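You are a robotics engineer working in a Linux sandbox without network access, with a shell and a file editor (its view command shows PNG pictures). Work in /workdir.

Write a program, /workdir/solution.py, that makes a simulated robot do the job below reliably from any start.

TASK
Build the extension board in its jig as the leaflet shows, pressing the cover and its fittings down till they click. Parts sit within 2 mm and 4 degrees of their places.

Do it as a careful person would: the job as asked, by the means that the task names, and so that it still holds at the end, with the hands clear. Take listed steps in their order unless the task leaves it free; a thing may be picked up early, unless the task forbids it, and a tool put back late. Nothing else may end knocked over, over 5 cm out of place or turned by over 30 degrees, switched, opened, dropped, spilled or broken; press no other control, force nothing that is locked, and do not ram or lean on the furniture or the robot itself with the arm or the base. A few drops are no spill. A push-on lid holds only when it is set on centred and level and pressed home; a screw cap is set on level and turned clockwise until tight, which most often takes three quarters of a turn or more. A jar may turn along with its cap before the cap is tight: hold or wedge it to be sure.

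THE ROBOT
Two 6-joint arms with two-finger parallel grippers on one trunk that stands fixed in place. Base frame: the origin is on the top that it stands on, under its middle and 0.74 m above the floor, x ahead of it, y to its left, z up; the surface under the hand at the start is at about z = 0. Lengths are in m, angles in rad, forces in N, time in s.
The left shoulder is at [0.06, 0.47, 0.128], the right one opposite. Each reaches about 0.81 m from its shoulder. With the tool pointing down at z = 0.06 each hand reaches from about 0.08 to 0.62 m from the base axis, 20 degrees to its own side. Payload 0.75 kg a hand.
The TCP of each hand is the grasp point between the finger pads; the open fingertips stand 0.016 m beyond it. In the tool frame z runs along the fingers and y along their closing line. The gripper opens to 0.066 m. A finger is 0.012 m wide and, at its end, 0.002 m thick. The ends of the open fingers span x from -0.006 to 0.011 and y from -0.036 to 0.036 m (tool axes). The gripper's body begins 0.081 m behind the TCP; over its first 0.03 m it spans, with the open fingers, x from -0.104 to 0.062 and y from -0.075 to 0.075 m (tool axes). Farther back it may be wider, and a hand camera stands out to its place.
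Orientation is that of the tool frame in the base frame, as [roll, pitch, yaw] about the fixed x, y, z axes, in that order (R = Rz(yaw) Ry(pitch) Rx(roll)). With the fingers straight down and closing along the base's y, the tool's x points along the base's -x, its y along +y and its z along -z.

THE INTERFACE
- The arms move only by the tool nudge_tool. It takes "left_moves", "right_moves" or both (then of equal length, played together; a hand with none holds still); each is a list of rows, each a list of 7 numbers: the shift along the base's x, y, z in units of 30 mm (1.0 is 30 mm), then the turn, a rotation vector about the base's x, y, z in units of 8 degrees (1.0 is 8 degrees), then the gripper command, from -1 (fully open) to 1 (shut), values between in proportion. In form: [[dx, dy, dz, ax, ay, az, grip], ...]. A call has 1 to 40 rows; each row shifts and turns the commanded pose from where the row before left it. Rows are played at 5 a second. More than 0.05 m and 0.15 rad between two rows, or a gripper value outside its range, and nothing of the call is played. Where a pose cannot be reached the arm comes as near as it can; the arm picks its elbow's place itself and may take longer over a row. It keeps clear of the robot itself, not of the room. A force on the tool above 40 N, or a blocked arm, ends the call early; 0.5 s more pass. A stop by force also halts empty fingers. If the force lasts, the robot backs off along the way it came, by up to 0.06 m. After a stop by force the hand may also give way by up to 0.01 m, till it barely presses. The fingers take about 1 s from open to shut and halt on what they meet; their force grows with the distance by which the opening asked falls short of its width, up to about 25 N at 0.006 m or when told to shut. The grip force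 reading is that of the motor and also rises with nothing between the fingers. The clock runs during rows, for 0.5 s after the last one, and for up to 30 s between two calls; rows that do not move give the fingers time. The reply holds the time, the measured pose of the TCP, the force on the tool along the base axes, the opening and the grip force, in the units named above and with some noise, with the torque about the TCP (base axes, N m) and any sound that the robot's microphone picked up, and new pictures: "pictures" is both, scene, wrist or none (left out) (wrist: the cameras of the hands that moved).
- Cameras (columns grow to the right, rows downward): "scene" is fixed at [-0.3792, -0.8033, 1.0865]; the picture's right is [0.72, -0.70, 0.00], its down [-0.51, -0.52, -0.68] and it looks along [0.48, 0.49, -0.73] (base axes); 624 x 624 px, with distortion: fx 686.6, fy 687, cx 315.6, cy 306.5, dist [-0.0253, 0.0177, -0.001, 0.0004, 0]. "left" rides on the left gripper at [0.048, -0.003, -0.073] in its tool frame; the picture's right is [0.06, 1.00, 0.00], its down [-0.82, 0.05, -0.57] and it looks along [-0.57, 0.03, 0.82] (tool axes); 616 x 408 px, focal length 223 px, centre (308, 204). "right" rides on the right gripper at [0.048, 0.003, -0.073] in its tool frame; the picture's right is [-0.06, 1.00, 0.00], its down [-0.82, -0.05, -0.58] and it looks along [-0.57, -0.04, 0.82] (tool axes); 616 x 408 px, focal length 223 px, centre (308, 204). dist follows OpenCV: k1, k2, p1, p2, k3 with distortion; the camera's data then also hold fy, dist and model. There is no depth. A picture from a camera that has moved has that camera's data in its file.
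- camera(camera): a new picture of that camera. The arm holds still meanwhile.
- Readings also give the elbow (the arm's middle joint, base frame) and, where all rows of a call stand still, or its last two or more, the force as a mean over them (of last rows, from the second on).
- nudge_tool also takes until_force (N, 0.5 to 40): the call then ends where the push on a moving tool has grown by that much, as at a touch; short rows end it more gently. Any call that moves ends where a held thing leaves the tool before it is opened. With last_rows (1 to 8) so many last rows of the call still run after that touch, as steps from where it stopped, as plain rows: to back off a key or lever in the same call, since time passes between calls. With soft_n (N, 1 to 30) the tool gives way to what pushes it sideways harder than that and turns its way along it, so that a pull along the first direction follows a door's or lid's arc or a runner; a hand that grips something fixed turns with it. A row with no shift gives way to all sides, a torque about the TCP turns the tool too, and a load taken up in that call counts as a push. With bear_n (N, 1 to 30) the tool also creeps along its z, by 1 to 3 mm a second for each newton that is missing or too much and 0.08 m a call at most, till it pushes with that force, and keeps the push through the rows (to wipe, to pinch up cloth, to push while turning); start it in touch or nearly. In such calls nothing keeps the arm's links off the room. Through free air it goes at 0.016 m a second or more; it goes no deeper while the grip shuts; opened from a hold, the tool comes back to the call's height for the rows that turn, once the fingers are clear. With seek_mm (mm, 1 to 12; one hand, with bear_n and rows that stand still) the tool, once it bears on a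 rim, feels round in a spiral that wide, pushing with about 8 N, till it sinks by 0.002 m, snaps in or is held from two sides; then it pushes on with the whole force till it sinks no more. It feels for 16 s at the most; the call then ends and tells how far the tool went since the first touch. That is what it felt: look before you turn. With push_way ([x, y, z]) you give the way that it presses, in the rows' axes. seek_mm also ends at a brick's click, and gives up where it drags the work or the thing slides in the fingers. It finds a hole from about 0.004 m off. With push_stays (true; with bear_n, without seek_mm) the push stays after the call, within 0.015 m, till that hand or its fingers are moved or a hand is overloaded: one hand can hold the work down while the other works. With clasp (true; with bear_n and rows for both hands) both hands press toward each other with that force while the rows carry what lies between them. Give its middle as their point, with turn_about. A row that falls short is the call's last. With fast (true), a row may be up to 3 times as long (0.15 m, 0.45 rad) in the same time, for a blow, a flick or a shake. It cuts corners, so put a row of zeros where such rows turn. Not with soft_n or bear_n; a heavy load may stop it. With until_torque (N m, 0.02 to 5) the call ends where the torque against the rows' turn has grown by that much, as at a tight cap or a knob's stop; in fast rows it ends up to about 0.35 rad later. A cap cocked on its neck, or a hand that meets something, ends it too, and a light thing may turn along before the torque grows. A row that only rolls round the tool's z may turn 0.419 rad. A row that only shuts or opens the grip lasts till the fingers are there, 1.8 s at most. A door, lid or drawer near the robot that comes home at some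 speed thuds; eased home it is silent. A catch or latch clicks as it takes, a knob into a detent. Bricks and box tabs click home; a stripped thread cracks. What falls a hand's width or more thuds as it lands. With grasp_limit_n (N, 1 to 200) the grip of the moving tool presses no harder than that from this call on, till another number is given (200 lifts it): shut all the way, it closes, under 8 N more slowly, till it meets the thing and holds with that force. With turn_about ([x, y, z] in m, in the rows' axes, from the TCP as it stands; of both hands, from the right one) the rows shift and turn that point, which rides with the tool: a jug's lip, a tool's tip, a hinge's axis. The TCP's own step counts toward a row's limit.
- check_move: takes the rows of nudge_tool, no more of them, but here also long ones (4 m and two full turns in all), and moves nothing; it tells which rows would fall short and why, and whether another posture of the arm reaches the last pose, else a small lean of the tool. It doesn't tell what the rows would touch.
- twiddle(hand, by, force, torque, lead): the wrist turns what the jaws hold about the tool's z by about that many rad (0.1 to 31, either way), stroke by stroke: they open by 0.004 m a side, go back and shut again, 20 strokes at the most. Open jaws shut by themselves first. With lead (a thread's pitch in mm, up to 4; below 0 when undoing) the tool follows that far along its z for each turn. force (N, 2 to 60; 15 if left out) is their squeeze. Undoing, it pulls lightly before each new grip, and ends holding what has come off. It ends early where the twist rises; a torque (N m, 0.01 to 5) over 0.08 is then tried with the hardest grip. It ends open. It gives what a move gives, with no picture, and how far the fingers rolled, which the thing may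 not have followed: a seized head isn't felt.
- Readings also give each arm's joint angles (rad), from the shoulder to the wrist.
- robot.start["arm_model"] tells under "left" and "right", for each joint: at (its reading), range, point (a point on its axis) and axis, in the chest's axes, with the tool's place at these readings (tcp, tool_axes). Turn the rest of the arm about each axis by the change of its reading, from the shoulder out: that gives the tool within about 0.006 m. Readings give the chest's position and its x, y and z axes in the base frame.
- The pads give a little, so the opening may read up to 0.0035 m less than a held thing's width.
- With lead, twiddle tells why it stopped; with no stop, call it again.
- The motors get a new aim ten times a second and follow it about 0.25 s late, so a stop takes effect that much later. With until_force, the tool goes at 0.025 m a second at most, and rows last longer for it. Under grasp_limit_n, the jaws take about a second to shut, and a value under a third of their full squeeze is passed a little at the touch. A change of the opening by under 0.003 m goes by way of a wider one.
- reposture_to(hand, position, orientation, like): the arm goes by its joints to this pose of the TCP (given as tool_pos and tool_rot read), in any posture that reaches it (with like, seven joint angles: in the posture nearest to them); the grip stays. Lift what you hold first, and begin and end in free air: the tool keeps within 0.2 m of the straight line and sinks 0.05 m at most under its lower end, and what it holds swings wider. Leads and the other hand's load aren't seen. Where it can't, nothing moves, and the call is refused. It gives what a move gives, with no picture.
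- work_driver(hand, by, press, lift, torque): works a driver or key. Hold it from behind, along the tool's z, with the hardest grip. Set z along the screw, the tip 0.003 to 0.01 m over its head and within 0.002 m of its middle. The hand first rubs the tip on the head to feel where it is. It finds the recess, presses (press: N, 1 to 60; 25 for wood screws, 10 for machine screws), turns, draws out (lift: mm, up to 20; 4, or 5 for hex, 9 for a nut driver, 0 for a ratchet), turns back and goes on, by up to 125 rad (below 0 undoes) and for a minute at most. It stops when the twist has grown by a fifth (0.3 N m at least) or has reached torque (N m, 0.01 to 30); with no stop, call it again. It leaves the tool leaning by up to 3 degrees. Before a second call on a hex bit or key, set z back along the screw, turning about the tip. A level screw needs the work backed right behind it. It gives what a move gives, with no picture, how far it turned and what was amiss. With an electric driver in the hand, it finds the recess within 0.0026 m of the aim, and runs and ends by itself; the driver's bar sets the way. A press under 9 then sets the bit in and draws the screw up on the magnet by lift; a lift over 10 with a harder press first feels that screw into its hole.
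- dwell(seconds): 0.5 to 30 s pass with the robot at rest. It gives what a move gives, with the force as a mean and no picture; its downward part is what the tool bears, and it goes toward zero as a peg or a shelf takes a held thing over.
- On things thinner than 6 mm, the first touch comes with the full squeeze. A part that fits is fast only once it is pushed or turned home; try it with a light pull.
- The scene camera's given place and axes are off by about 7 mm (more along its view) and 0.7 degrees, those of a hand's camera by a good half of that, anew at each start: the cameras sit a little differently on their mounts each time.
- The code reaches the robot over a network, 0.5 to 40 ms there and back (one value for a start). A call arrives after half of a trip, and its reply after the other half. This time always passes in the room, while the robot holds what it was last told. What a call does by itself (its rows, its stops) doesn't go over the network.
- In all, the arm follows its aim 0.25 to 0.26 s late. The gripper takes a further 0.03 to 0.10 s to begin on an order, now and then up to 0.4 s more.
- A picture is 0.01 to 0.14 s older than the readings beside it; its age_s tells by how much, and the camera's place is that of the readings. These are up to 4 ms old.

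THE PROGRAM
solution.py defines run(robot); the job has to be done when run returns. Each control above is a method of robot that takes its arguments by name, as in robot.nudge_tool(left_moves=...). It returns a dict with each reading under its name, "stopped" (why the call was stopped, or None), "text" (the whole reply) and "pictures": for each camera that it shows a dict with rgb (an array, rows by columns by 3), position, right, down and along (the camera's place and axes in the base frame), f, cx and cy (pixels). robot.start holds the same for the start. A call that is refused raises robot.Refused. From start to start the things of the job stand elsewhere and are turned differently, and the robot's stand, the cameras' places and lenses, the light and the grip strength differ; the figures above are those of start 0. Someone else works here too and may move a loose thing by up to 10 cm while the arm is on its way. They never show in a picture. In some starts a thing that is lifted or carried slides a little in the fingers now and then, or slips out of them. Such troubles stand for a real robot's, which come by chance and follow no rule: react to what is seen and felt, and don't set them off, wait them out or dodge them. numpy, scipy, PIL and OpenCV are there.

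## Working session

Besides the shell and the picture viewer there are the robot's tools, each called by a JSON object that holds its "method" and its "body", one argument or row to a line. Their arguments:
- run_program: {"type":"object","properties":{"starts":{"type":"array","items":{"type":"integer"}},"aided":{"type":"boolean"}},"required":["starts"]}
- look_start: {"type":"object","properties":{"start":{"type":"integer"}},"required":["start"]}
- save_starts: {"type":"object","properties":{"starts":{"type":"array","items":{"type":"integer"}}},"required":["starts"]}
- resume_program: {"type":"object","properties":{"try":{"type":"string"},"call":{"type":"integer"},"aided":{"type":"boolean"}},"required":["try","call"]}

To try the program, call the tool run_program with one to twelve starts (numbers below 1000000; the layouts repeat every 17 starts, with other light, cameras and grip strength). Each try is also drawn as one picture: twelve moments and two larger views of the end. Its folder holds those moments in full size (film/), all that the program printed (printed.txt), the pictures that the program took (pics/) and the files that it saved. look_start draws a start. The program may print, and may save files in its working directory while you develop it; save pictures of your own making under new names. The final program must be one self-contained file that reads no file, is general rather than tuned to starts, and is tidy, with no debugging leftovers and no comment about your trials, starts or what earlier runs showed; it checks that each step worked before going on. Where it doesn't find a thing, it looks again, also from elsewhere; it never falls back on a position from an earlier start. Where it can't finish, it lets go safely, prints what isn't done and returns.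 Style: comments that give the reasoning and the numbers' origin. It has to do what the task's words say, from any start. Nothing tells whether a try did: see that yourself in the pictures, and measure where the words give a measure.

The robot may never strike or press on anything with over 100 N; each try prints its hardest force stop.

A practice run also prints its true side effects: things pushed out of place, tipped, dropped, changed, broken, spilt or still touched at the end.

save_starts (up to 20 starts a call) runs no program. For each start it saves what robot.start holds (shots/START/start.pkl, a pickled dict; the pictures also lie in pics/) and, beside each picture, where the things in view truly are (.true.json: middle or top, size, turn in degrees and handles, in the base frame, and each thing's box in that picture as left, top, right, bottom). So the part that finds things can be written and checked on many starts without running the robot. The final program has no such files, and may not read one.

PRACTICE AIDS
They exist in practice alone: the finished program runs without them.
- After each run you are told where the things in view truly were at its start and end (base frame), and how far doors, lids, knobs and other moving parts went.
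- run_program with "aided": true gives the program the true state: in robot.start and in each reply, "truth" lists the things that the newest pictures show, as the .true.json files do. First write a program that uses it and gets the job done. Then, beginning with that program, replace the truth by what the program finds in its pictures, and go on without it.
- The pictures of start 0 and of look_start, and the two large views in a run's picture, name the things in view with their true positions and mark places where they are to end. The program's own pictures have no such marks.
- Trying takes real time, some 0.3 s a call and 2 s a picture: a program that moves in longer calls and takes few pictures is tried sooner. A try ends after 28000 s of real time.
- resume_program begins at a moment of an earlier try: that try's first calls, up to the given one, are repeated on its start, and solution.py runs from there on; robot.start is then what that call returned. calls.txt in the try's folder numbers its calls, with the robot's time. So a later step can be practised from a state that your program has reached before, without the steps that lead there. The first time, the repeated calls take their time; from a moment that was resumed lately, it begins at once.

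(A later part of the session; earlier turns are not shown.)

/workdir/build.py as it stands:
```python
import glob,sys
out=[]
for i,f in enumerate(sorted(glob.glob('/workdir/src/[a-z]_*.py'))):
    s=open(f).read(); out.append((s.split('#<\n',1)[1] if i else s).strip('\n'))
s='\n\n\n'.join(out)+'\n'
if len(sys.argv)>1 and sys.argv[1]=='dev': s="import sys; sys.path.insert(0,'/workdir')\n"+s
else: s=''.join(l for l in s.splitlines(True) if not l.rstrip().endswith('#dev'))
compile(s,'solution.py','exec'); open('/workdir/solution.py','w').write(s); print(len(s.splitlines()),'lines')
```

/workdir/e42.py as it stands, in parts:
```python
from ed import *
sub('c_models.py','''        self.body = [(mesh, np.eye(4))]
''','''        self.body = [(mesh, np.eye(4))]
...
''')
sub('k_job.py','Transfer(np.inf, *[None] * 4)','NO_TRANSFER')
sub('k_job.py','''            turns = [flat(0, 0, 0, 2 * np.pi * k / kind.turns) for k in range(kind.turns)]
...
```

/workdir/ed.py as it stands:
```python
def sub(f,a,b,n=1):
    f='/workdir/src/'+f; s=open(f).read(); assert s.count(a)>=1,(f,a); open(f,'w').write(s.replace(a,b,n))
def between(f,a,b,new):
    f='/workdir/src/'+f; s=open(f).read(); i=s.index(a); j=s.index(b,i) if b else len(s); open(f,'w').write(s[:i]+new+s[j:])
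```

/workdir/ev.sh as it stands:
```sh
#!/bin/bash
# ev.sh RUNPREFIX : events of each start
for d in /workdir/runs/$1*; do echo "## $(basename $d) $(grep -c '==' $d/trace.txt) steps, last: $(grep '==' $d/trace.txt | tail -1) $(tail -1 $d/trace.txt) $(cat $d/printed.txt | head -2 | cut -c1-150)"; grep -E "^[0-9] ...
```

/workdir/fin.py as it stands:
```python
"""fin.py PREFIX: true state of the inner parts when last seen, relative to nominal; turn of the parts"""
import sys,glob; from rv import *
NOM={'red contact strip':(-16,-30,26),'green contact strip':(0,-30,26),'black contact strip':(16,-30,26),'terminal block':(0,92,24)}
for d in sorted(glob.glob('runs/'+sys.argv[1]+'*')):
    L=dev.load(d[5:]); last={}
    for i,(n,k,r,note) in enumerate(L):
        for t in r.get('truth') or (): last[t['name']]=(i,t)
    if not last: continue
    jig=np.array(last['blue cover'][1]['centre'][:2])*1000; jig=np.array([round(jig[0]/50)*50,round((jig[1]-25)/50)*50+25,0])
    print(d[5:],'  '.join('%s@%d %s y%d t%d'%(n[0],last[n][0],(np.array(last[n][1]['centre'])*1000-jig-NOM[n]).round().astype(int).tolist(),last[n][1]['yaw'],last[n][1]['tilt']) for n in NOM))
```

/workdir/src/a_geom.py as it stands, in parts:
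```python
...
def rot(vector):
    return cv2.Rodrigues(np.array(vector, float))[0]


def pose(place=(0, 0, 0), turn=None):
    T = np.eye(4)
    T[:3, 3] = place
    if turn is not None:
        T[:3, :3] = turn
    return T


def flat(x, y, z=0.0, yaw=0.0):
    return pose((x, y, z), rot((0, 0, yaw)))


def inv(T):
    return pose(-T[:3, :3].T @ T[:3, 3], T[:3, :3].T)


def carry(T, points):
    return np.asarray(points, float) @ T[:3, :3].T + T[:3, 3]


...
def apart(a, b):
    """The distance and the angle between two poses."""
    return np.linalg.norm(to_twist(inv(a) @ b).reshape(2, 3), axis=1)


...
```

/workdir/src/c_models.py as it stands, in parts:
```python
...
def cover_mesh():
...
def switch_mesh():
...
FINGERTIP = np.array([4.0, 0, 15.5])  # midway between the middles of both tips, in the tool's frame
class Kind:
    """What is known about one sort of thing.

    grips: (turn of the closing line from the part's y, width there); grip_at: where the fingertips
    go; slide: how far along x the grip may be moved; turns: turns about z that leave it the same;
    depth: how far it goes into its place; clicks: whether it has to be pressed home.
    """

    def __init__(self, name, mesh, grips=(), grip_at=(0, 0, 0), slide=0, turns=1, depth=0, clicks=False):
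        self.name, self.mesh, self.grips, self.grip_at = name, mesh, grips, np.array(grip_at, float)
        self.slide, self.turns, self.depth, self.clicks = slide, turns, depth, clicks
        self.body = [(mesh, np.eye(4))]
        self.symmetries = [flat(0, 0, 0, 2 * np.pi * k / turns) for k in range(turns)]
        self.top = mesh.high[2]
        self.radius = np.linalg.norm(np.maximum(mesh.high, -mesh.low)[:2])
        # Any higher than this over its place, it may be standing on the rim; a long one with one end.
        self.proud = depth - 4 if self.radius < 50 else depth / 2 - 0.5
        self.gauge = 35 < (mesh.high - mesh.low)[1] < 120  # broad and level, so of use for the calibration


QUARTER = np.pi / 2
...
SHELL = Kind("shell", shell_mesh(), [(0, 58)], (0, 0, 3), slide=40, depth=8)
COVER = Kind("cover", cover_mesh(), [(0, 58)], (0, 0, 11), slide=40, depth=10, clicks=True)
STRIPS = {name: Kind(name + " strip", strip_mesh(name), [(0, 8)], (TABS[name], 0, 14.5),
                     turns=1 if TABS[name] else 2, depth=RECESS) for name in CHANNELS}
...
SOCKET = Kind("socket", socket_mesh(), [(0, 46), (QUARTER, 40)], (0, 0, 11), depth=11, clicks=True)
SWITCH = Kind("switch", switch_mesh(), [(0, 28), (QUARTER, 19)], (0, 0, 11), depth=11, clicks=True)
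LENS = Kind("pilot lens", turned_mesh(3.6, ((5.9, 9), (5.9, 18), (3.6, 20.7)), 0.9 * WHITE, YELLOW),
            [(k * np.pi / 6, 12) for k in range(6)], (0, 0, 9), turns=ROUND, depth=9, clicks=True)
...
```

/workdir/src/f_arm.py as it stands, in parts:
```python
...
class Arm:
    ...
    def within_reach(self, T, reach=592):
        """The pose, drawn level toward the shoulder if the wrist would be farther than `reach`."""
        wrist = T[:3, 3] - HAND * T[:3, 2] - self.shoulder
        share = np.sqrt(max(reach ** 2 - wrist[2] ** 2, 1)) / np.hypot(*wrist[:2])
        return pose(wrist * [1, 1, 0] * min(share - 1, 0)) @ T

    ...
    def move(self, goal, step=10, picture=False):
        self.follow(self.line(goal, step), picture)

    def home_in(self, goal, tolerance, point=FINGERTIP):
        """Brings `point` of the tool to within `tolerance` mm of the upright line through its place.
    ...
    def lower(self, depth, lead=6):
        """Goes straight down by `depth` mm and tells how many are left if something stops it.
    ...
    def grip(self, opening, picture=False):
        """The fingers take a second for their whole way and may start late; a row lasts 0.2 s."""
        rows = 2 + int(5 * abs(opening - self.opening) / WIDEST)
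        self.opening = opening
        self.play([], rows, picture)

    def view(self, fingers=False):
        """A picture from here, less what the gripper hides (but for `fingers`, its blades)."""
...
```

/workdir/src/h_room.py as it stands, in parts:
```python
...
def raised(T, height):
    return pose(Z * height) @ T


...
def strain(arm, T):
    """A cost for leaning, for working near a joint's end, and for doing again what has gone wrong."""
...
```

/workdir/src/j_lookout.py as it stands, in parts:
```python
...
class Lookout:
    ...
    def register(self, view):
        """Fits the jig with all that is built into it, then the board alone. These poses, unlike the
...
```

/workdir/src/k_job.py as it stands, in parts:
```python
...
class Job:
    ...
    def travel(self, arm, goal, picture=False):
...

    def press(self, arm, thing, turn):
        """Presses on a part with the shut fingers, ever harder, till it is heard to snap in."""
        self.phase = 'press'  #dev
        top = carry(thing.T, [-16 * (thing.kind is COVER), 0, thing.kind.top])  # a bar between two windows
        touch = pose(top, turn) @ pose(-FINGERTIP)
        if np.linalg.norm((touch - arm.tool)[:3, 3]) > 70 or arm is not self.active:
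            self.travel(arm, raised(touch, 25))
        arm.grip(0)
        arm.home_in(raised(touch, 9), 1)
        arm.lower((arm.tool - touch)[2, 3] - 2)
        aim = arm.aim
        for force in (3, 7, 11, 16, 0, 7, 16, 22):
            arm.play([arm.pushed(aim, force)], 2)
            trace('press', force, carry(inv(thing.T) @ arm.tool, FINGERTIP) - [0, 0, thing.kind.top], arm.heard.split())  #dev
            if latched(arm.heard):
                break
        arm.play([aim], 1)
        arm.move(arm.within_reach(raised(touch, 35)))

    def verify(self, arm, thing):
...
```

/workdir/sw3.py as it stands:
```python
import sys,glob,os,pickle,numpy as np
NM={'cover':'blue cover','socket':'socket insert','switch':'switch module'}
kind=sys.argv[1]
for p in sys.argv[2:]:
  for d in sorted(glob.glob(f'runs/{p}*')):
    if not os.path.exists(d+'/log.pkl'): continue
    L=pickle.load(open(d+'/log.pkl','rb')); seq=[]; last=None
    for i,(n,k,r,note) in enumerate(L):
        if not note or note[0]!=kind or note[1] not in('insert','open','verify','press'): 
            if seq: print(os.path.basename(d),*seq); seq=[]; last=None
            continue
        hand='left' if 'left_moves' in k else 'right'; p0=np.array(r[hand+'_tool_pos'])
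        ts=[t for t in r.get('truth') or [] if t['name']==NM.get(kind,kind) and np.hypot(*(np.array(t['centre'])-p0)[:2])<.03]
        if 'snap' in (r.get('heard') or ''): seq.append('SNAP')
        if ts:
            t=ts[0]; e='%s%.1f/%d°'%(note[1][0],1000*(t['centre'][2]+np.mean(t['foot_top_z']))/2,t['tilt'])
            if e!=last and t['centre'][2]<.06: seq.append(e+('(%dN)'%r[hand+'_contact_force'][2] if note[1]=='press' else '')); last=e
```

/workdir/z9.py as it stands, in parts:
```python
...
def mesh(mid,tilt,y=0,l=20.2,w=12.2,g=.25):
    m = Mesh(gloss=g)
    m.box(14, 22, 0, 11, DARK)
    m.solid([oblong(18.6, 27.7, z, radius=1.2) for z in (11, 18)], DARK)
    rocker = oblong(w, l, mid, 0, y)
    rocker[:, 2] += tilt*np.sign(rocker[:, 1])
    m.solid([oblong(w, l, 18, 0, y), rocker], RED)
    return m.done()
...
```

```bash
cd /workdir && python - <<'EOF'
from ed import *
sub('c_models.py','''    depth: how far it goes into its place; clicks: whether it has to be pressed home.
    """

    def __init__(self, name, mesh, grips=(), grip_at=(0, 0, 0), slide=0, turns=1, depth=0, clicks=False):
        self.name, self.mesh, self.grips, self.grip_at = name, mesh, grips, np.array(grip_at, float)
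        self.slide, self.turns, self.depth, self.clicks = slide, turns, depth, clicks
        self.body = [(mesh, np.eye(4))]
        self.symmetries = [flat(0, 0, 0, 2 * np.pi * k / turns) for k in range(turns)]
        self.top = mesh.high[2]
''','''    depth: how far it goes into its place; clicks: whether it has to be pressed home; press_at:
    where, if not on the middle of its top; straddle: how far apart the fingers are then, along y.
    """

    def __init__(self, name, mesh, grips=(), grip_at=(0, 0, 0), slide=0, turns=1, depth=0,
                 clicks=False, press_at=None, straddle=0):
        self.name, self.mesh, self.grips, self.grip_at = name, mesh, grips, np.array(grip_at, float)
        self.slide, self.turns, self.depth, self.clicks = slide, turns, depth, clicks
        self.body = [(mesh, np.eye(4))]
        self.symmetries = [flat(0, 0, 0, 2 * np.pi * k / turns) for k in range(turns)]
        self.top = mesh.high[2]
        self.press_at, self.straddle = press_at or (0, 0, self.top), straddle
''',1)
sub('c_models.py','''COVER = Kind("cover", cover_mesh(), [(0, 58)], (0, 0, 11), slide=40, depth=10, clicks=True)
''','''COVER = Kind("cover", cover_mesh(), [(0, 58)], (0, 0, 11), slide=40, depth=10, clicks=True,
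             press_at=(-16, 0, 28))  # on a bar between two windows
''',1)
sub('c_models.py','''SWITCH = Kind("switch", switch_mesh(), [(0, 28), (QUARTER, 19)], (0, 0, 11), depth=11, clicks=True)
''','''# A push on the sloping rocker would tilt the switch, and a catch holds a part as it finds it. So a
# finger presses on each end of its frame, with 2 mm to spare toward the rocker's high end and the edge.
SWITCH = Kind("switch", switch_mesh(), [(0, 28), (QUARTER, 19)], (0, 0, 11), depth=11, clicks=True,
              press_at=(0, 0.2, 18), straddle=23)
''',1)
between('k_job.py','    def press(self, arm, thing, turn):','        aim = arm.aim\n','''    def press(self, arm, thing, turn):
        """Presses on a part with the fingertips, ever harder, till it is heard to snap in."""
        self.phase = 'press'  #dev
        kind = thing.kind

        def touch(turn, height=0):
            return raised(pose(carry(thing.T, kind.press_at), turn), height) @ pose(-FINGERTIP)

        if kind.straddle:
            turn = min((thing.T[:3, :3] @ rot(Z * yaw) @ DOWN for yaw in (0, np.pi)),
                       key=lambda turn: strain(arm, touch(turn)) + 0.2 * apart(touch(turn), arm.tool)[1])
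        if kind.straddle or np.linalg.norm((touch(turn) - arm.tool)[:3, 3]) > 70 or arm is not self.active:
            self.travel(arm, touch(turn, 25), picture=True)
            self.lookout.register(arm.view())
        arm.grip(kind.straddle)
        # Till it is pressed, its top may stand up to 7 mm proud.
        arm.home_in(touch(turn, kind.top - kind.press_at[2] + 9), 0.5 if kind.straddle else 1)
        arm.lower((arm.tool - touch(turn))[2, 3] - 2)
''')
sub('k_job.py',"carry(inv(thing.T) @ arm.tool, FINGERTIP) - [0, 0, thing.kind.top], arm.heard.split())","carry(inv(thing.T) @ arm.tool, FINGERTIP) - kind.press_at, arm.heard.split(), arm.gap)",1)
sub('k_job.py',"arm.move(arm.within_reach(raised(touch, 35)))","arm.move(arm.within_reach(touch(turn, 35)))",1)
EOF
sed -n '/def press/,/def verify/p' src/k_job.py; cd src && python -c "
from c_models import *
print(COVER.top, COVER.mesh.high)"; grep -n "def raised" -A3 a_geom.py; cd .. && python build.py dev
```

```text
    def press(self, arm, thing, turn):
        """Presses on a part with the fingertips, ever harder, till it is heard to snap in."""
        self.phase = 'press'  #dev
        kind = thing.kind

        def touch(turn, height=0):
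            return raised(pose(carry(thing.T, kind.press_at), turn), height) @ pose(-FINGERTIP)

        if kind.straddle:
            turn = min((thing.T[:3, :3] @ rot(Z * yaw) @ DOWN for yaw in (0, np.pi)),
                       key=lambda turn: strain(arm, touch(turn)) + 0.2 * apart(touch(turn), arm.tool)[1])
        if kind.straddle or np.linalg.norm((touch(turn) - arm.tool)[:3, 3]) > 70 or arm is not self.active:
            self.travel(arm, touch(turn, 25), picture=True)
            self.lookout.register(arm.view())
        arm.grip(kind.straddle)
        # Till it is pressed, its top may stand up to 7 mm proud.
        arm.home_in(touch(turn, kind.top - kind.press_at[2] + 9), 0.5 if kind.straddle else 1)
        arm.lower((arm.tool - touch(turn))[2, 3] - 2)
        aim = arm.aim
        for force in (3, 7, 11, 16, 0, 7, 16, 22):
            arm.play([arm.pushed(aim, force)], 2)
            trace('press', force, carry(inv(thing.T) @ arm.tool, FINGERTIP) - kind.press_at, arm.heard.split(), arm.gap)  #dev
            if latched(arm.heard):
                break
        arm.play([aim], 1)
        arm.move(arm.within_reach(touch(turn, 35)))

    def verify(self, arm, thing):
28.0 [131.  29.  28.]
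2365 lines
```

{"method": "run_program", "body": {
  "starts": [206,112,129,125,127,122,115,130],
  "aided": true
}}

```text
start 206: the program ran to its end; ended at 953 s after 371 calls; force stops 0; side effects: none; picture: runs/050_start206/film.png
truly, at the start (base frame, m): white lower shell middle [0.222, 0.299, 0.011], turned -101.0 degrees; red contact strip middle [0.371, -0.49, 0.012], turned -21.0 degrees; green contact strip middle [0.363, -0.275, 0.017], turned -90.0 degrees; black contact strip middle [0.085, -0.266, 0.012], turned 75.0 degrees; terminal block middle [0.201, 0.082, 0.01], turned 115.0 degrees; blue cover middle [0.435, -0.025, 0.014], turned -96.0 degrees; socket insert middle [0.094, -0.072, 0.01], turned 169.0 degrees; socket insert middle [0.425, -0.224, 0.01], turned 89.0 degrees; socket insert middle [0.61, -0.306, 0.01], turned 98.0 degrees; socket insert middle [0.555, -0.24, 0.01], turned -107.0 degrees; switch module middle [0.512, 0.389, 0.011], turned 26.0 degrees; fuse holder middle [0.365, 0.176, 0.011], turned 136.0 degrees; pilot lens middle [0.343, 0.264, 0.01], turned 51.0 degrees; strip stand middle [0.33, -0.275, 0.006], turned -90.0 degrees; leaflet middle [0.617, 0.042, 0.133], turned -89.0 degrees; small parts stand middle [0.405, 0.395, 0.007], turned -90.0 degrees
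truly, at the end (base frame, m): white lower shell middle [0.299, 0.026, 0.021], turned -90.0 degrees; blue cover middle [0.299, 0.025, 0.036], turned -90.0 degrees; socket insert middle [0.299, -0.028, 0.049], turned -90.0 degrees; socket insert middle [0.299, -0.074, 0.049], turned -90.0 degrees; socket insert middle [0.299, 0.064, 0.049], turned -90.0 degrees; socket insert middle [0.299, 0.018, 0.049], turned -90.0 degrees; switch module middle [0.3, 0.104, 0.05], turned -90.0 degrees; fuse holder middle [0.286, 0.134, 0.052], turned 95.0 degrees; pilot lens middle [0.313, 0.134, 0.051], turned 153.0 degrees; small parts stand middle [0.405, 0.395, 0.007], turned -90.0 degrees; strip stand middle [0.327, -0.275, 0.006], turned -90.0 degrees

start 112: the program ran to its end; ended at 892 s after 368 calls; force stops 0; side effects: none; picture: runs/050_start112/film.png
truly, at the start (base frame, m): white lower shell middle [0.29, 0.367, 0.011], turned -66.0 degrees; red contact strip middle [0.336, -0.256, 0.017], turned -86.0 degrees; green contact strip middle [0.62, -0.306, 0.012], turned 35.0 degrees; black contact strip middle [0.303, -0.258, 0.017], turned -86.0 degrees; terminal block middle [0.426, 0.292, 0.01], turned 8.0 degrees; blue cover middle [0.398, 0.006, 0.014], turned -93.0 degrees; socket insert middle [0.112, -0.317, 0.01], turned 99.0 degrees; socket insert middle [0.111, -0.073, 0.01], turned 115.0 degrees; socket insert middle [0.445, -0.359, 0.01], turned -94.0 degrees; socket insert middle [0.359, -0.436, 0.01], turned 163.0 degrees; switch module middle [0.389, 0.172, 0.011], turned -150.0 degrees; fuse holder middle [0.471, 0.306, 0.011], turned 42.0 degrees; pilot lens middle [0.561, 0.452, 0.01], turned -117.0 degrees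; strip stand middle [0.336, -0.256, 0.006], turned -86.0 degrees; leaflet middle [0.61, 0.077, 0.133], turned -88.0 degrees; small parts stand middle [0.405, 0.395, 0.007], turned -90.0 degrees
truly, at the end (base frame, m): white lower shell middle [0.3, 0.027, 0.021], turned -90.0 degrees; blue cover middle [0.3, 0.026, 0.036], turned -90.0 degrees; socket insert middle [0.3, -0.027, 0.049], turned -90.0 degrees; socket insert middle [0.3, 0.019, 0.049], turned -90.0 degrees; socket insert middle [0.299, -0.073, 0.049], turned -90.0 degrees; socket insert middle [0.3, 0.065, 0.049], turned -90.0 degrees; switch module middle [0.3, 0.105, 0.05], turned -90.0 degrees; fuse holder middle [0.287, 0.135, 0.052], turned -87.0 degrees; pilot lens middle [0.314, 0.134, 0.051], turned 162.0 degrees; small parts stand middle [0.405, 0.395, 0.007], turned -90.0 degrees; strip stand middle [0.336, -0.256, 0.006], turned -86.0 degrees

start 129: the program ran to its end; ended at 956 s after 397 calls; force stops 0; side effects: none; picture: runs/050_start129/film.png
truly, at the start (base frame, m): white lower shell middle [0.29, 0.367, 0.011], turned -66.0 degrees; red contact strip middle [0.336, -0.256, 0.017], turned -86.0 degrees; green contact strip middle [0.62, -0.306, 0.012], turned 35.0 degrees; black contact strip middle [0.303, -0.258, 0.017], turned -86.0 degrees; terminal block middle [0.426, 0.292, 0.01], turned 8.0 degrees; blue cover middle [0.398, 0.006, 0.014], turned -93.0 degrees; socket insert middle [0.112, -0.317, 0.01], turned 99.0 degrees; socket insert middle [0.111, -0.073, 0.01], turned 115.0 degrees; socket insert middle [0.445, -0.359, 0.01], turned -94.0 degrees; socket insert middle [0.359, -0.436, 0.01], turned 163.0 degrees; switch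 module middle [0.389, 0.172, 0.011], turned -150.0 degrees; fuse holder middle [0.471, 0.306, 0.011], turned 42.0 degrees; pilot lens middle [0.561, 0.452, 0.01], turned -117.0 degrees; strip stand middle [0.336, -0.256, 0.006], turned -86.0 degrees; leaflet middle [0.61, 0.077, 0.133], turned -88.0 degrees; small parts stand middle [0.405, 0.395, 0.007], turned -90.0 degrees
truly, at the end (base frame, m): white lower shell middle [0.3, 0.027, 0.021], turned -90.0 degrees; blue cover middle [0.3, 0.026, 0.036], turned -90.0 degrees; socket insert middle [0.3, -0.027, 0.049], turned -90.0 degrees; socket insert middle [0.3, 0.019, 0.049], turned -90.0 degrees; socket insert middle [0.3, -0.073, 0.049], turned -90.0 degrees; socket insert middle [0.3, 0.065, 0.049], turned -90.0 degrees; switch module middle [0.3, 0.105, 0.05], turned -90.0 degrees; fuse holder middle [0.287, 0.135, 0.052], turned -18.0 degrees; pilot lens middle [0.314, 0.135, 0.051], turned 177.0 degrees; small parts stand middle [0.405, 0.395, 0.007], turned -90.0 degrees; strip stand middle [0.335, -0.256, 0.006], turned -86.0 degrees

start 125: the program ran to its end; ended at 838 s after 367 calls; force stops 0; side effects: none; picture: runs/050_start125/film.png
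truly, at the start (base frame, m): white lower shell middle [0.332, 0.338, 0.011], turned -91.0 degrees; red contact strip middle [0.355, -0.279, 0.017], turned -95.0 degrees; green contact strip middle [0.119, -0.193, 0.012], turned 57.0 degrees; black contact strip middle [0.322, -0.276, 0.017], turned -95.0 degrees; terminal block middle [0.299, 0.513, 0.01], turned -97.0 degrees; blue cover middle [0.401, 0.027, 0.014], turned -89.0 degrees; socket insert middle [0.112, -0.022, 0.01], turned -98.0 degrees; socket insert middle [0.27, -0.466, 0.01], turned -129.0 degrees; socket insert middle [0.458, -0.297, 0.01], turned 32.0 degrees; socket insert middle [0.549, -0.304, 0.01], turned 90.0 degrees; switch module middle [0.404, 0.311, 0.011], turned -89.0 degrees; fuse holder middle [0.397, 0.237, 0.011], turned 52.0 degrees; pilot lens middle [0.118, 0.178, 0.01], turned -113.0 degrees; strip stand middle [0.355, -0.279, 0.006], turned -95.0 degrees; leaflet middle [0.586, 0.007, 0.133], turned -96.0 degrees; small parts stand middle [0.405, 0.395, 0.007], turned -90.0 degrees
truly, at the end (base frame, m): white lower shell middle [0.3, 0.027, 0.021], turned -90.0 degrees; blue cover middle [0.3, 0.026, 0.036], turned -90.0 degrees; socket insert middle [0.301, 0.065, 0.049], turned -90.0 degrees; socket insert middle [0.3, -0.027, 0.049], turned -90.0 degrees; socket insert middle [0.3, -0.073, 0.049], turned -90.0 degrees; switch module middle [0.301, 0.105, 0.05], turned -90.0 degrees; fuse holder middle [0.287, 0.135, 0.052], turned 140.0 degrees; pilot lens middle [0.314, 0.135, 0.051], turned 42.0 degrees; small parts stand middle [0.405, 0.395, 0.007], turned -90.0 degrees; strip stand middle [0.352, -0.279, 0.006], turned -95.0 degrees

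start 127: the program ran to its end; ended at 1098 s after 449 calls; force stops 0; side effects: none; picture: runs/050_start127/film.png
truly, at the start (base frame, m): white lower shell middle [0.306, 0.23, 0.011], turned 179.0 degrees; red contact strip middle [0.48, -0.431, 0.012], turned 91.0 degrees; green contact strip middle [0.404, -0.262, 0.017], turned -107.0 degrees; black contact strip middle [0.341, -0.243, 0.017], turned -107.0 degrees; terminal block middle [0.217, 0.093, 0.01], turned 30.0 degrees; blue cover middle [0.431, 0.009, 0.014], turned -77.0 degrees; socket insert middle [0.211, -0.203, 0.01], turned -65.0 degrees; socket insert middle [0.519, -0.273, 0.01], turned 114.0 degrees; socket insert middle [0.557, -0.367, 0.01], turned 20.0 degrees; socket insert middle [0.385, -0.408, 0.01], turned 90.0 degrees; switch module middle [0.262, 0.309, 0.011], turned -108.0 degrees; fuse holder middle [0.346, 0.433, 0.011], turned 167.0 degrees; pilot lens middle [0.539, 0.363, 0.01], turned -148.0 degrees; strip stand middle [0.373, -0.252, 0.006], turned -107.0 degrees; leaflet middle [0.622, 0.022, 0.133], turned -90.0 degrees; small parts stand middle [0.405, 0.395, 0.007], turned -90.0 degrees
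truly, at the end (base frame, m): white lower shell middle [0.3, 0.027, 0.021], turned -90.0 degrees; blue cover middle [0.3, 0.025, 0.036], turned -90.0 degrees; socket insert middle [0.3, -0.028, 0.049], turned -90.0 degrees; socket insert middle [0.3, 0.064, 0.049], turned -90.0 degrees; socket insert middle [0.3, 0.018, 0.049], turned -90.0 degrees; socket insert middle [0.3, -0.074, 0.049], turned -90.0 degrees; switch module middle [0.301, 0.104, 0.05], turned -90.0 degrees; fuse holder middle [0.287, 0.134, 0.052], turned 136.0 degrees; pilot lens middle [0.314, 0.134, 0.051], turned 148.0 degrees; small parts stand middle [0.405, 0.395, 0.007], turned -90.0 degrees; strip stand middle [0.371, -0.252, 0.006], turned -107.0 degrees

start 122: the program ran to its end; ended at 968 s after 382 calls; force stops 0; side effects: none; picture: runs/050_start122/film.png
truly, at the start (base frame, m): white lower shell middle [0.333, 0.354, 0.011], turned -88.0 degrees; red contact strip middle [0.33, -0.275, 0.017], turned -90.0 degrees; green contact strip middle [0.363, -0.275, 0.017], turned -90.0 degrees; black contact strip middle [0.129, -0.244, 0.012], turned 106.0 degrees; terminal block middle [0.127, 0.169, 0.01], turned 163.0 degrees; blue cover middle [0.411, -0.019, 0.014], turned 96.0 degrees; socket insert middle [0.588, -0.245, 0.01], turned -81.0 degrees; socket insert middle [0.323, -0.439, 0.01], turned 41.0 degrees; socket insert middle [0.361, -0.522, 0.01], turned 166.0 degrees; socket insert middle [0.583, -0.335, 0.01], turned 47.0 degrees; switch module middle [0.401, 0.23, 0.011], turned 166.0 degrees; fuse holder middle [0.173, 0.264, 0.011], turned -30.0 degrees; pilot lens middle [0.408, 0.328, 0.01], turned 3.0 degrees; strip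 stand middle [0.33, -0.275, 0.006], turned -90.0 degrees; leaflet middle [0.621, 0.138, 0.133], turned -90.0 degrees; small parts stand middle [0.405, 0.395, 0.007], turned -90.0 degrees
truly, at the end (base frame, m): white lower shell middle [0.301, 0.027, 0.021], turned -90.0 degrees; blue cover middle [0.301, 0.026, 0.036], turned -90.0 degrees; socket insert middle [0.301, 0.065, 0.049], turned -90.0 degrees; socket insert middle [0.3, -0.027, 0.049], turned -90.0 degrees; socket insert middle [0.3, -0.073, 0.049], turned -90.0 degrees; socket insert middle [0.301, 0.019, 0.049], turned -90.0 degrees; switch module middle [0.301, 0.105, 0.051], turned -90.0 degrees; fuse holder middle [0.287, 0.135, 0.052], turned 3.0 degrees; pilot lens middle [0.314, 0.135, 0.051], turned 164.0 degrees; small parts stand middle [0.405, 0.395, 0.007], turned -90.0 degrees; strip stand middle [0.33, -0.275, 0.006], turned -90.0 degrees

start 115: the program ran to its end; ended at 873 s after 358 calls; force stops 0; side effects: none; picture: runs/050_start115/film.png
truly, at the start (base frame, m): white lower shell middle [0.305, 0.361, 0.011], turned -85.0 degrees; red contact strip middle [0.347, -0.258, 0.017], turned -91.0 degrees; green contact strip middle [0.38, -0.259, 0.017], turned -91.0 degrees; black contact strip middle [0.511, -0.314, 0.012], turned -83.0 degrees; terminal block middle [0.114, 0.283, 0.01], turned 24.0 degrees; blue cover middle [0.413, 0.042, 0.014], turned 99.0 degrees; socket insert middle [0.106, -0.294, 0.01], turned 104.0 degrees; socket insert middle [0.144, -0.121, 0.01], turned 175.0 degrees; socket insert middle [0.36, -0.458, 0.01], turned -172.0 degrees; socket insert middle [0.186, -0.206, 0.01], turned 150.0 degrees; switch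 module middle [0.161, 0.323, 0.011], turned 155.0 degrees; fuse holder middle [0.379, 0.47, 0.011], turned -70.0 degrees; pilot lens middle [0.593, 0.331, 0.01], turned 34.0 degrees; leaflet middle [0.58, 0.026, 0.133], turned -91.0 degrees; strip stand middle [0.347, -0.258, 0.006], turned -91.0 degrees; small parts stand middle [0.405, 0.395, 0.007], turned -90.0 degrees
truly, at the end (base frame, m): white lower shell middle [0.301, 0.027, 0.021], turned -90.0 degrees; blue cover middle [0.301, 0.026, 0.036], turned -90.0 degrees; socket insert middle [0.301, 0.065, 0.049], turned -90.0 degrees; socket insert middle [0.3, -0.073, 0.049], turned -90.0 degrees; socket insert middle [0.301, -0.027, 0.049], turned -90.0 degrees; socket insert middle [0.301, 0.019, 0.049], turned -90.0 degrees; switch module middle [0.301, 0.105, 0.05], turned -90.0 degrees; fuse holder middle [0.287, 0.135, 0.052], turned -115.0 degrees; pilot lens middle [0.314, 0.135, 0.051], turned -30.0 degrees; strip stand middle [0.344, -0.259, 0.006], turned -91.0 degrees

start 130: the program ran to its end; ended at 935 s after 381 calls; force stops 0; side effects: none; picture: runs/050_start130/film.png
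truly, at the start (base frame, m): white lower shell middle [0.191, 0.308, 0.011], turned 78.0 degrees; red contact strip middle [0.118, -0.22, 0.012], turned -116.0 degrees; green contact strip middle [0.473, -0.145, 0.012], turned -86.0 degrees; black contact strip middle [0.43, -0.346, 0.012], turned 110.0 degrees; terminal block middle [0.383, 0.266, 0.01], turned 173.0 degrees; blue cover middle [0.405, 0.053, 0.014], turned -92.0 degrees; socket insert middle [0.208, -0.005, 0.01], turned -99.0 degrees; socket insert middle [0.207, -0.2, 0.01], turned 84.0 degrees; socket insert middle [0.327, -0.511, 0.01], turned 96.0 degrees; socket insert middle [0.524, -0.363, 0.01], turned -90.0 degrees; switch module middle [0.137, 0.038, 0.011], turned 108.0 degrees; fuse holder middle [0.397, 0.468, 0.011], turned 28.0 degrees; pilot lens middle [0.48, 0.124, 0.01], turned 8.0 degrees; strip stand middle [0.33, -0.325, 0.006], turned -90.0 degrees; small parts stand middle [0.405, 0.345, 0.007], turned -90.0 degrees; leaflet middle [0.614, -0.067, 0.133], turned -88.0 degrees
truly, at the end (base frame, m): white lower shell middle [0.3, -0.023, 0.021], turned -90.0 degrees; blue cover middle [0.3, -0.025, 0.036], turned -90.0 degrees; socket insert middle [0.3, 0.014, 0.049], turned -90.0 degrees; socket insert middle [0.3, -0.032, 0.049], turned -90.0 degrees; socket insert middle [0.3, -0.124, 0.049], turned -90.0 degrees; socket insert middle [0.3, -0.078, 0.049], turned -90.0 degrees; switch module middle [0.301, 0.054, 0.051], turned -91.0 degrees; fuse holder middle [0.287, 0.084, 0.052], turned 170.0 degrees; pilot lens middle [0.314, 0.084, 0.051], turned -111.0 degrees; strip stand middle [0.33, -0.325, 0.006], turned -90.0 degrees; small parts stand middle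 [0.405, 0.345, 0.007], turned -90.0 degrees
```

```bash
cd /workdir && python sw3.py switch 050 | cut -c1-220; for r in runs/050_*; do awk '/== switch/{f=1} /== pilot/{f=0} f&&/ press /{printf "%s%s %s %s %s %s | ", $3,$4,$5,$6,$7,$8} f&&/EV/{printf "%s %s | ",$2,$3} END{print ""}' $r/trace.txt; done; bash ev.sh 050 30 "adrift\|EV seek\|EV slid\|EV eased\|overlap" | cut -c1-200; python fin.py 050
```

```text
050_start112 i56.8/0° i55.2/1° o55.2/1° v55.2/1° p55.2/1°(-5N) p54.8/1°(10N) p54.0/0°(11N) SNAP p50.2/0°(9N)
050_start115 i59.2/0° i55.8/0° i55.0/0° o55.0/0° v55.0/0° p55.0/0°(-4N) p54.2/1°(11N) p52.3/1°(9N) SNAP p50.2/0°(11N)
050_start122 i58.2/1° i56.0/1° i55.2/1° o55.2/1° v55.2/1° p55.2/1°(-3N) p55.2/0°(4N) p54.2/1°(11N) p53.3/1°(10N) SNAP p51.0/0°(9N) p51.0/1°(6N)
050_start125 i56.0/0° i54.8/0° i54.2/0° o54.2/0° v54.2/0° p54.2/0°(-1N) p54.2/1°(10N) p52.3/0°(10N) SNAP p50.2/0°(12N)
050_start127 i57.0/1° i55.2/1° i55.0/1° o55.0/1° v55.0/1° p55.0/1°(-1N) p54.8/1°(9N) p54.2/1°(12N) p52.0/0°(11N) SNAP p50.2/0°(12N)
050_start129 i57.8/1° i56.0/1° i55.2/1° o55.2/1° v55.2/1° p55.2/1°(-1N) p54.8/1°(10N) p52.0/0°(11N) SNAP p50.2/0°(13N)
050_start130 i59.2/1° i52.0/1° o52.0/0° v52.0/1° p52.0/1°(0N) p51.8/1°(8N) SNAP p51.3/1°(8N) p51.0/1°(10N)
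050_start206 i57.2/1° i56.0/1° i55.2/1° o55.2/1° v55.2/1° p55.2/1°(-4N) p54.2/0°(11N) p53.0/0°(10N) p52.0/0°(10N) SNAP p50.0/0°(10N) p50.2/0°(-3N)
3[-0.2 0.4 5.5] () 23.00 | 7[-0.4 0.4 1.6] (snap) 23.00 | 
3[-0.2 0.2 4.2] () 22.80 | 7[-0.2 0.3 1.8] (snap) 22.80 | 
3[0.1 0.2 2.6] (snap) 22.90 | 
3[0.1 0.7 3.7] () 22.70 | 7[0.0 0.9 1.9] (snap) 22.70 | 
3[-0.7 0.7 3.6] () 22.80 | 7[-0.5 0.7 1.6] (snap) 22.80 | 
3[-0.4 0.1 3.1] () 23.00 | 7[-0.3 -0.2 1.5] (snap) 23.00 | 
EV seek | EV eased | EV adrift | 3[-0.9 0.8 1.9] (snap) 22.90 | 
3[0.1 0.1 1.2] (snap) 22.70 | 
## 050_start112 16 steps, last: 367 == end 887.40 368 end 74.96 
110 lost terminal block -0.59 1.00 [425.6 291.3 0.0]
110 EV setback terminal block close the terminal block is not where it was
## 050_start115 15 steps, last: 357 == end 868.60 358 end 74.73 
## 050_start122 17 steps, last: 381 == end 963.80 382 end 93.49 
116 lost terminal block -0.60 1.00 [128.3 167.9 0.0]
116 EV setback terminal block close the terminal block is not where it was
163 EV setback cover descend the fingers do not get down beside the cover
## 050_start125 15 steps, last: 366 == end 833.90 367 end 73.30 
## 050_start127 16 steps, last: 448 == end 1093.70 449 end 85.74 
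73 EV blocked red strip
87 EV blocked red strip
101 EV blocked red strip
102 EV setback red strip insert the red strip does not go in
## 050_start129 15 steps, last: 396 == end 951.40 397 end 74.14 
## 050_start130 15 steps, last: 380 == end 927.20 381 end 81.06 
## 050_start206 17 steps, last: 370 == end 948.80 371 end 77.38 
164 lost socket -0.59 1.00 [92.8 -75.8 0.0]
164 EV setback socket close the socket is not where it was
343 lost fuse holder 0.24 1.00 [363.5 171.9 0.0]
343 EV setback fuse holder close the fuse holder is not where it was
050_start112 r@368 [0, 1, 0] y-90 t0  g@368 [0, 1, 0] y-90 t0  b@368 [-1, 1, 0] y-90 t0  t@368 [-1, 1, 0] y-90 t0
050_start115 r@358 [0, 1, 0] y-90 t0  g@358 [0, 1, 0] y-90 t0  b@358 [0, 1, 0] y-90 t0  t@358 [1, 1, 0] y-90 t0
050_start122 r@382 [1, 0, 0] y-90 t0  g@382 [1, 1, 0] y-90 t0  b@382 [1, 1, 0] y-90 t0  t@382 [1, 0, 0] y-90 t0
050_start125 r@367 [0, 1, 0] y-90 t0  g@367 [0, 1, 0] y90 t0  b@367 [0, 0, 0] y-90 t0  t@367 [1, 1, 0] y90 t0
050_start127 r@449 [0, 1, 0] y-90 t0  g@449 [0, 1, 0] y-90 t0  b@449 [0, 1, 0] y-90 t0  t@449 [0, 1, 0] y-90 t0
050_start129 r@397 [0, 1, 0] y-90 t0  g@397 [0, 1, 0] y-90 t0  b@397 [0, 0, 0] y-90 t0  t@397 [0, 1, 0] y-90 t0
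050_start130 r@381 [0, 0, 0] y-90 t0  g@381 [0, 0, 0] y90 t0  b@381 [0, 0, 0] y-90 t0  t@381 [0, 1, 0] y90 t0
050_start206 r@371 [0, 0, 0] y-90 t0  g@371 [-1, 0, 0] y-90 t0  b@371 [-1, 0, 0] y-90 t0  t@371 [-1, -1, 0] y-90 t0
```

```bash
cd /workdir && awk '$1>=42 && $1<=76' runs/050_start127/trace.txt | grep -v " reg \| board \|reject\| home " | cut -c1-190; echo; awk '$1>=157 && $1<=167' runs/050_start122/trace.txt | grep -v " reg \| board \|reject\| seat \|truth" | cut -c1-190
```

```text
46 in [-0.1 0.4 1.0 0.1 -0.1 0.0] () [1.5 1.0 -0.6 -0.4 0.0 0.3]
50 seat shell 0.55 0.56 1603 [0.0 0.1 0.2] [-0.0 -0.0 0.0 -0.2 -0.0 -0.1] [-0.0 -0.1 -0.0 -0.3 -0.0 -0.0]
50 truth [2.2 1.0 -0.2 -0.7 0.0 0.4]
50 == red strip 170.40
50 plan red strip right 0.30 24 [477.3 -427.2 0.0] [50.0 0.0 -30.0 -0.0 -0.0 -180.0] [282.1 -5.7 14.4]
52 fit socket 0 0.83 0.69 127 3.24 [383.1 -407.1 0.0]
52 fit red strip 0 0.59 0.53 347 8.50 [476.6 -428.9 0.0]
52 plan red strip right -0.71 24 [477.1 -427.5 0.0] [50.0 0.0 -30.0 -0.0 -0.0 -180.0] [281.9 -5.6 14.0]
53 fit red strip 0 0.62 0.46 490 14.16 [476.4 -429.6 0.0]
53 fit red strip 0 0.62 0.44 492 12.28 [477.1 -427.5 0.0]
53 plan red strip right -0.71 24 [476.5 -427.9 0.0] [50.0 0.0 -30.0 -0.0 -0.0 -180.0] [281.9 -5.6 14.0]
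57 grasp 6.80 [1.2 -0.1 0.0 -0.0 0.0 -0.2] [2.5 -3.1 -0.5 -0.5 1.0 0.0]
58 hand 0.41 0.42 439 [-0.2 -0.2 0.1 0.1 -0.2 0.3] [0.2 -0.2 -0.9 0.3 -8.3 0.2] 6.80
58 truth [2.6 -3.2 0.2 -0.4 1.0 0.3]
59 hand 0.39 0.48 433 [0.0 -0.5 0.0 0.2 0.0 0.3] [0.8 -0.6 6.6 0.2 -9.2 0.1] 6.80
59 truth [-2.8 -1.5 -0.1 -0.8 1.0 0.3]
60 hand 0.32 0.45 420 [0.2 -0.1 0.1 0.0 0.0 -0.4] [0.8 -0.3 6.8 0.1 -9.4 -0.3] 6.80
60 EV slid
60 truth [-1.3 -2.7 14.5 -1.0 0.0 9.7]
69 over [18.6 -8.2 5.7 -1.6 -3.6 0.2]
71 in [15.1 -7.9 3.1 -1.3 -2.8 0.1] () [-2.8 -1.6 4.3 -1.5 1.0 2.9]
72 EV seek None (0.00 0.00 -0.00)
73 EV eased stop (-1.70 -4.00 0.80)
73 in [15.6 -9.7 5.4 -1.6 -3.4 -0.0] () [-1.1 1.9 5.0 -1.3 2.0 3.5]
73 EV blocked red strip
74 EV adrift [-0.2 -3.9 -14.2 -0.8 10.2 -2.2]
75 hand 0.43 0.48 464 [-0.9 -0.3 0.0 0.1 -0.0 0.8] [-2.4 -0.3 -0.6 0.2 -10.4 0.5] 6.80
75 truth [-0.7 0.5 5.0 -0.1 4.0 0.5]

157 home [1.0 0.5 6.0] 0.24
158 home [0.7 0.3 1.8] 0.24
163 EV setback cover descend the fingers do not get down beside the cover
163 == cover 453.00
165 fit cover 0 0.82 0.56 846 70.21 [409.9 -23.9 0.0]
```

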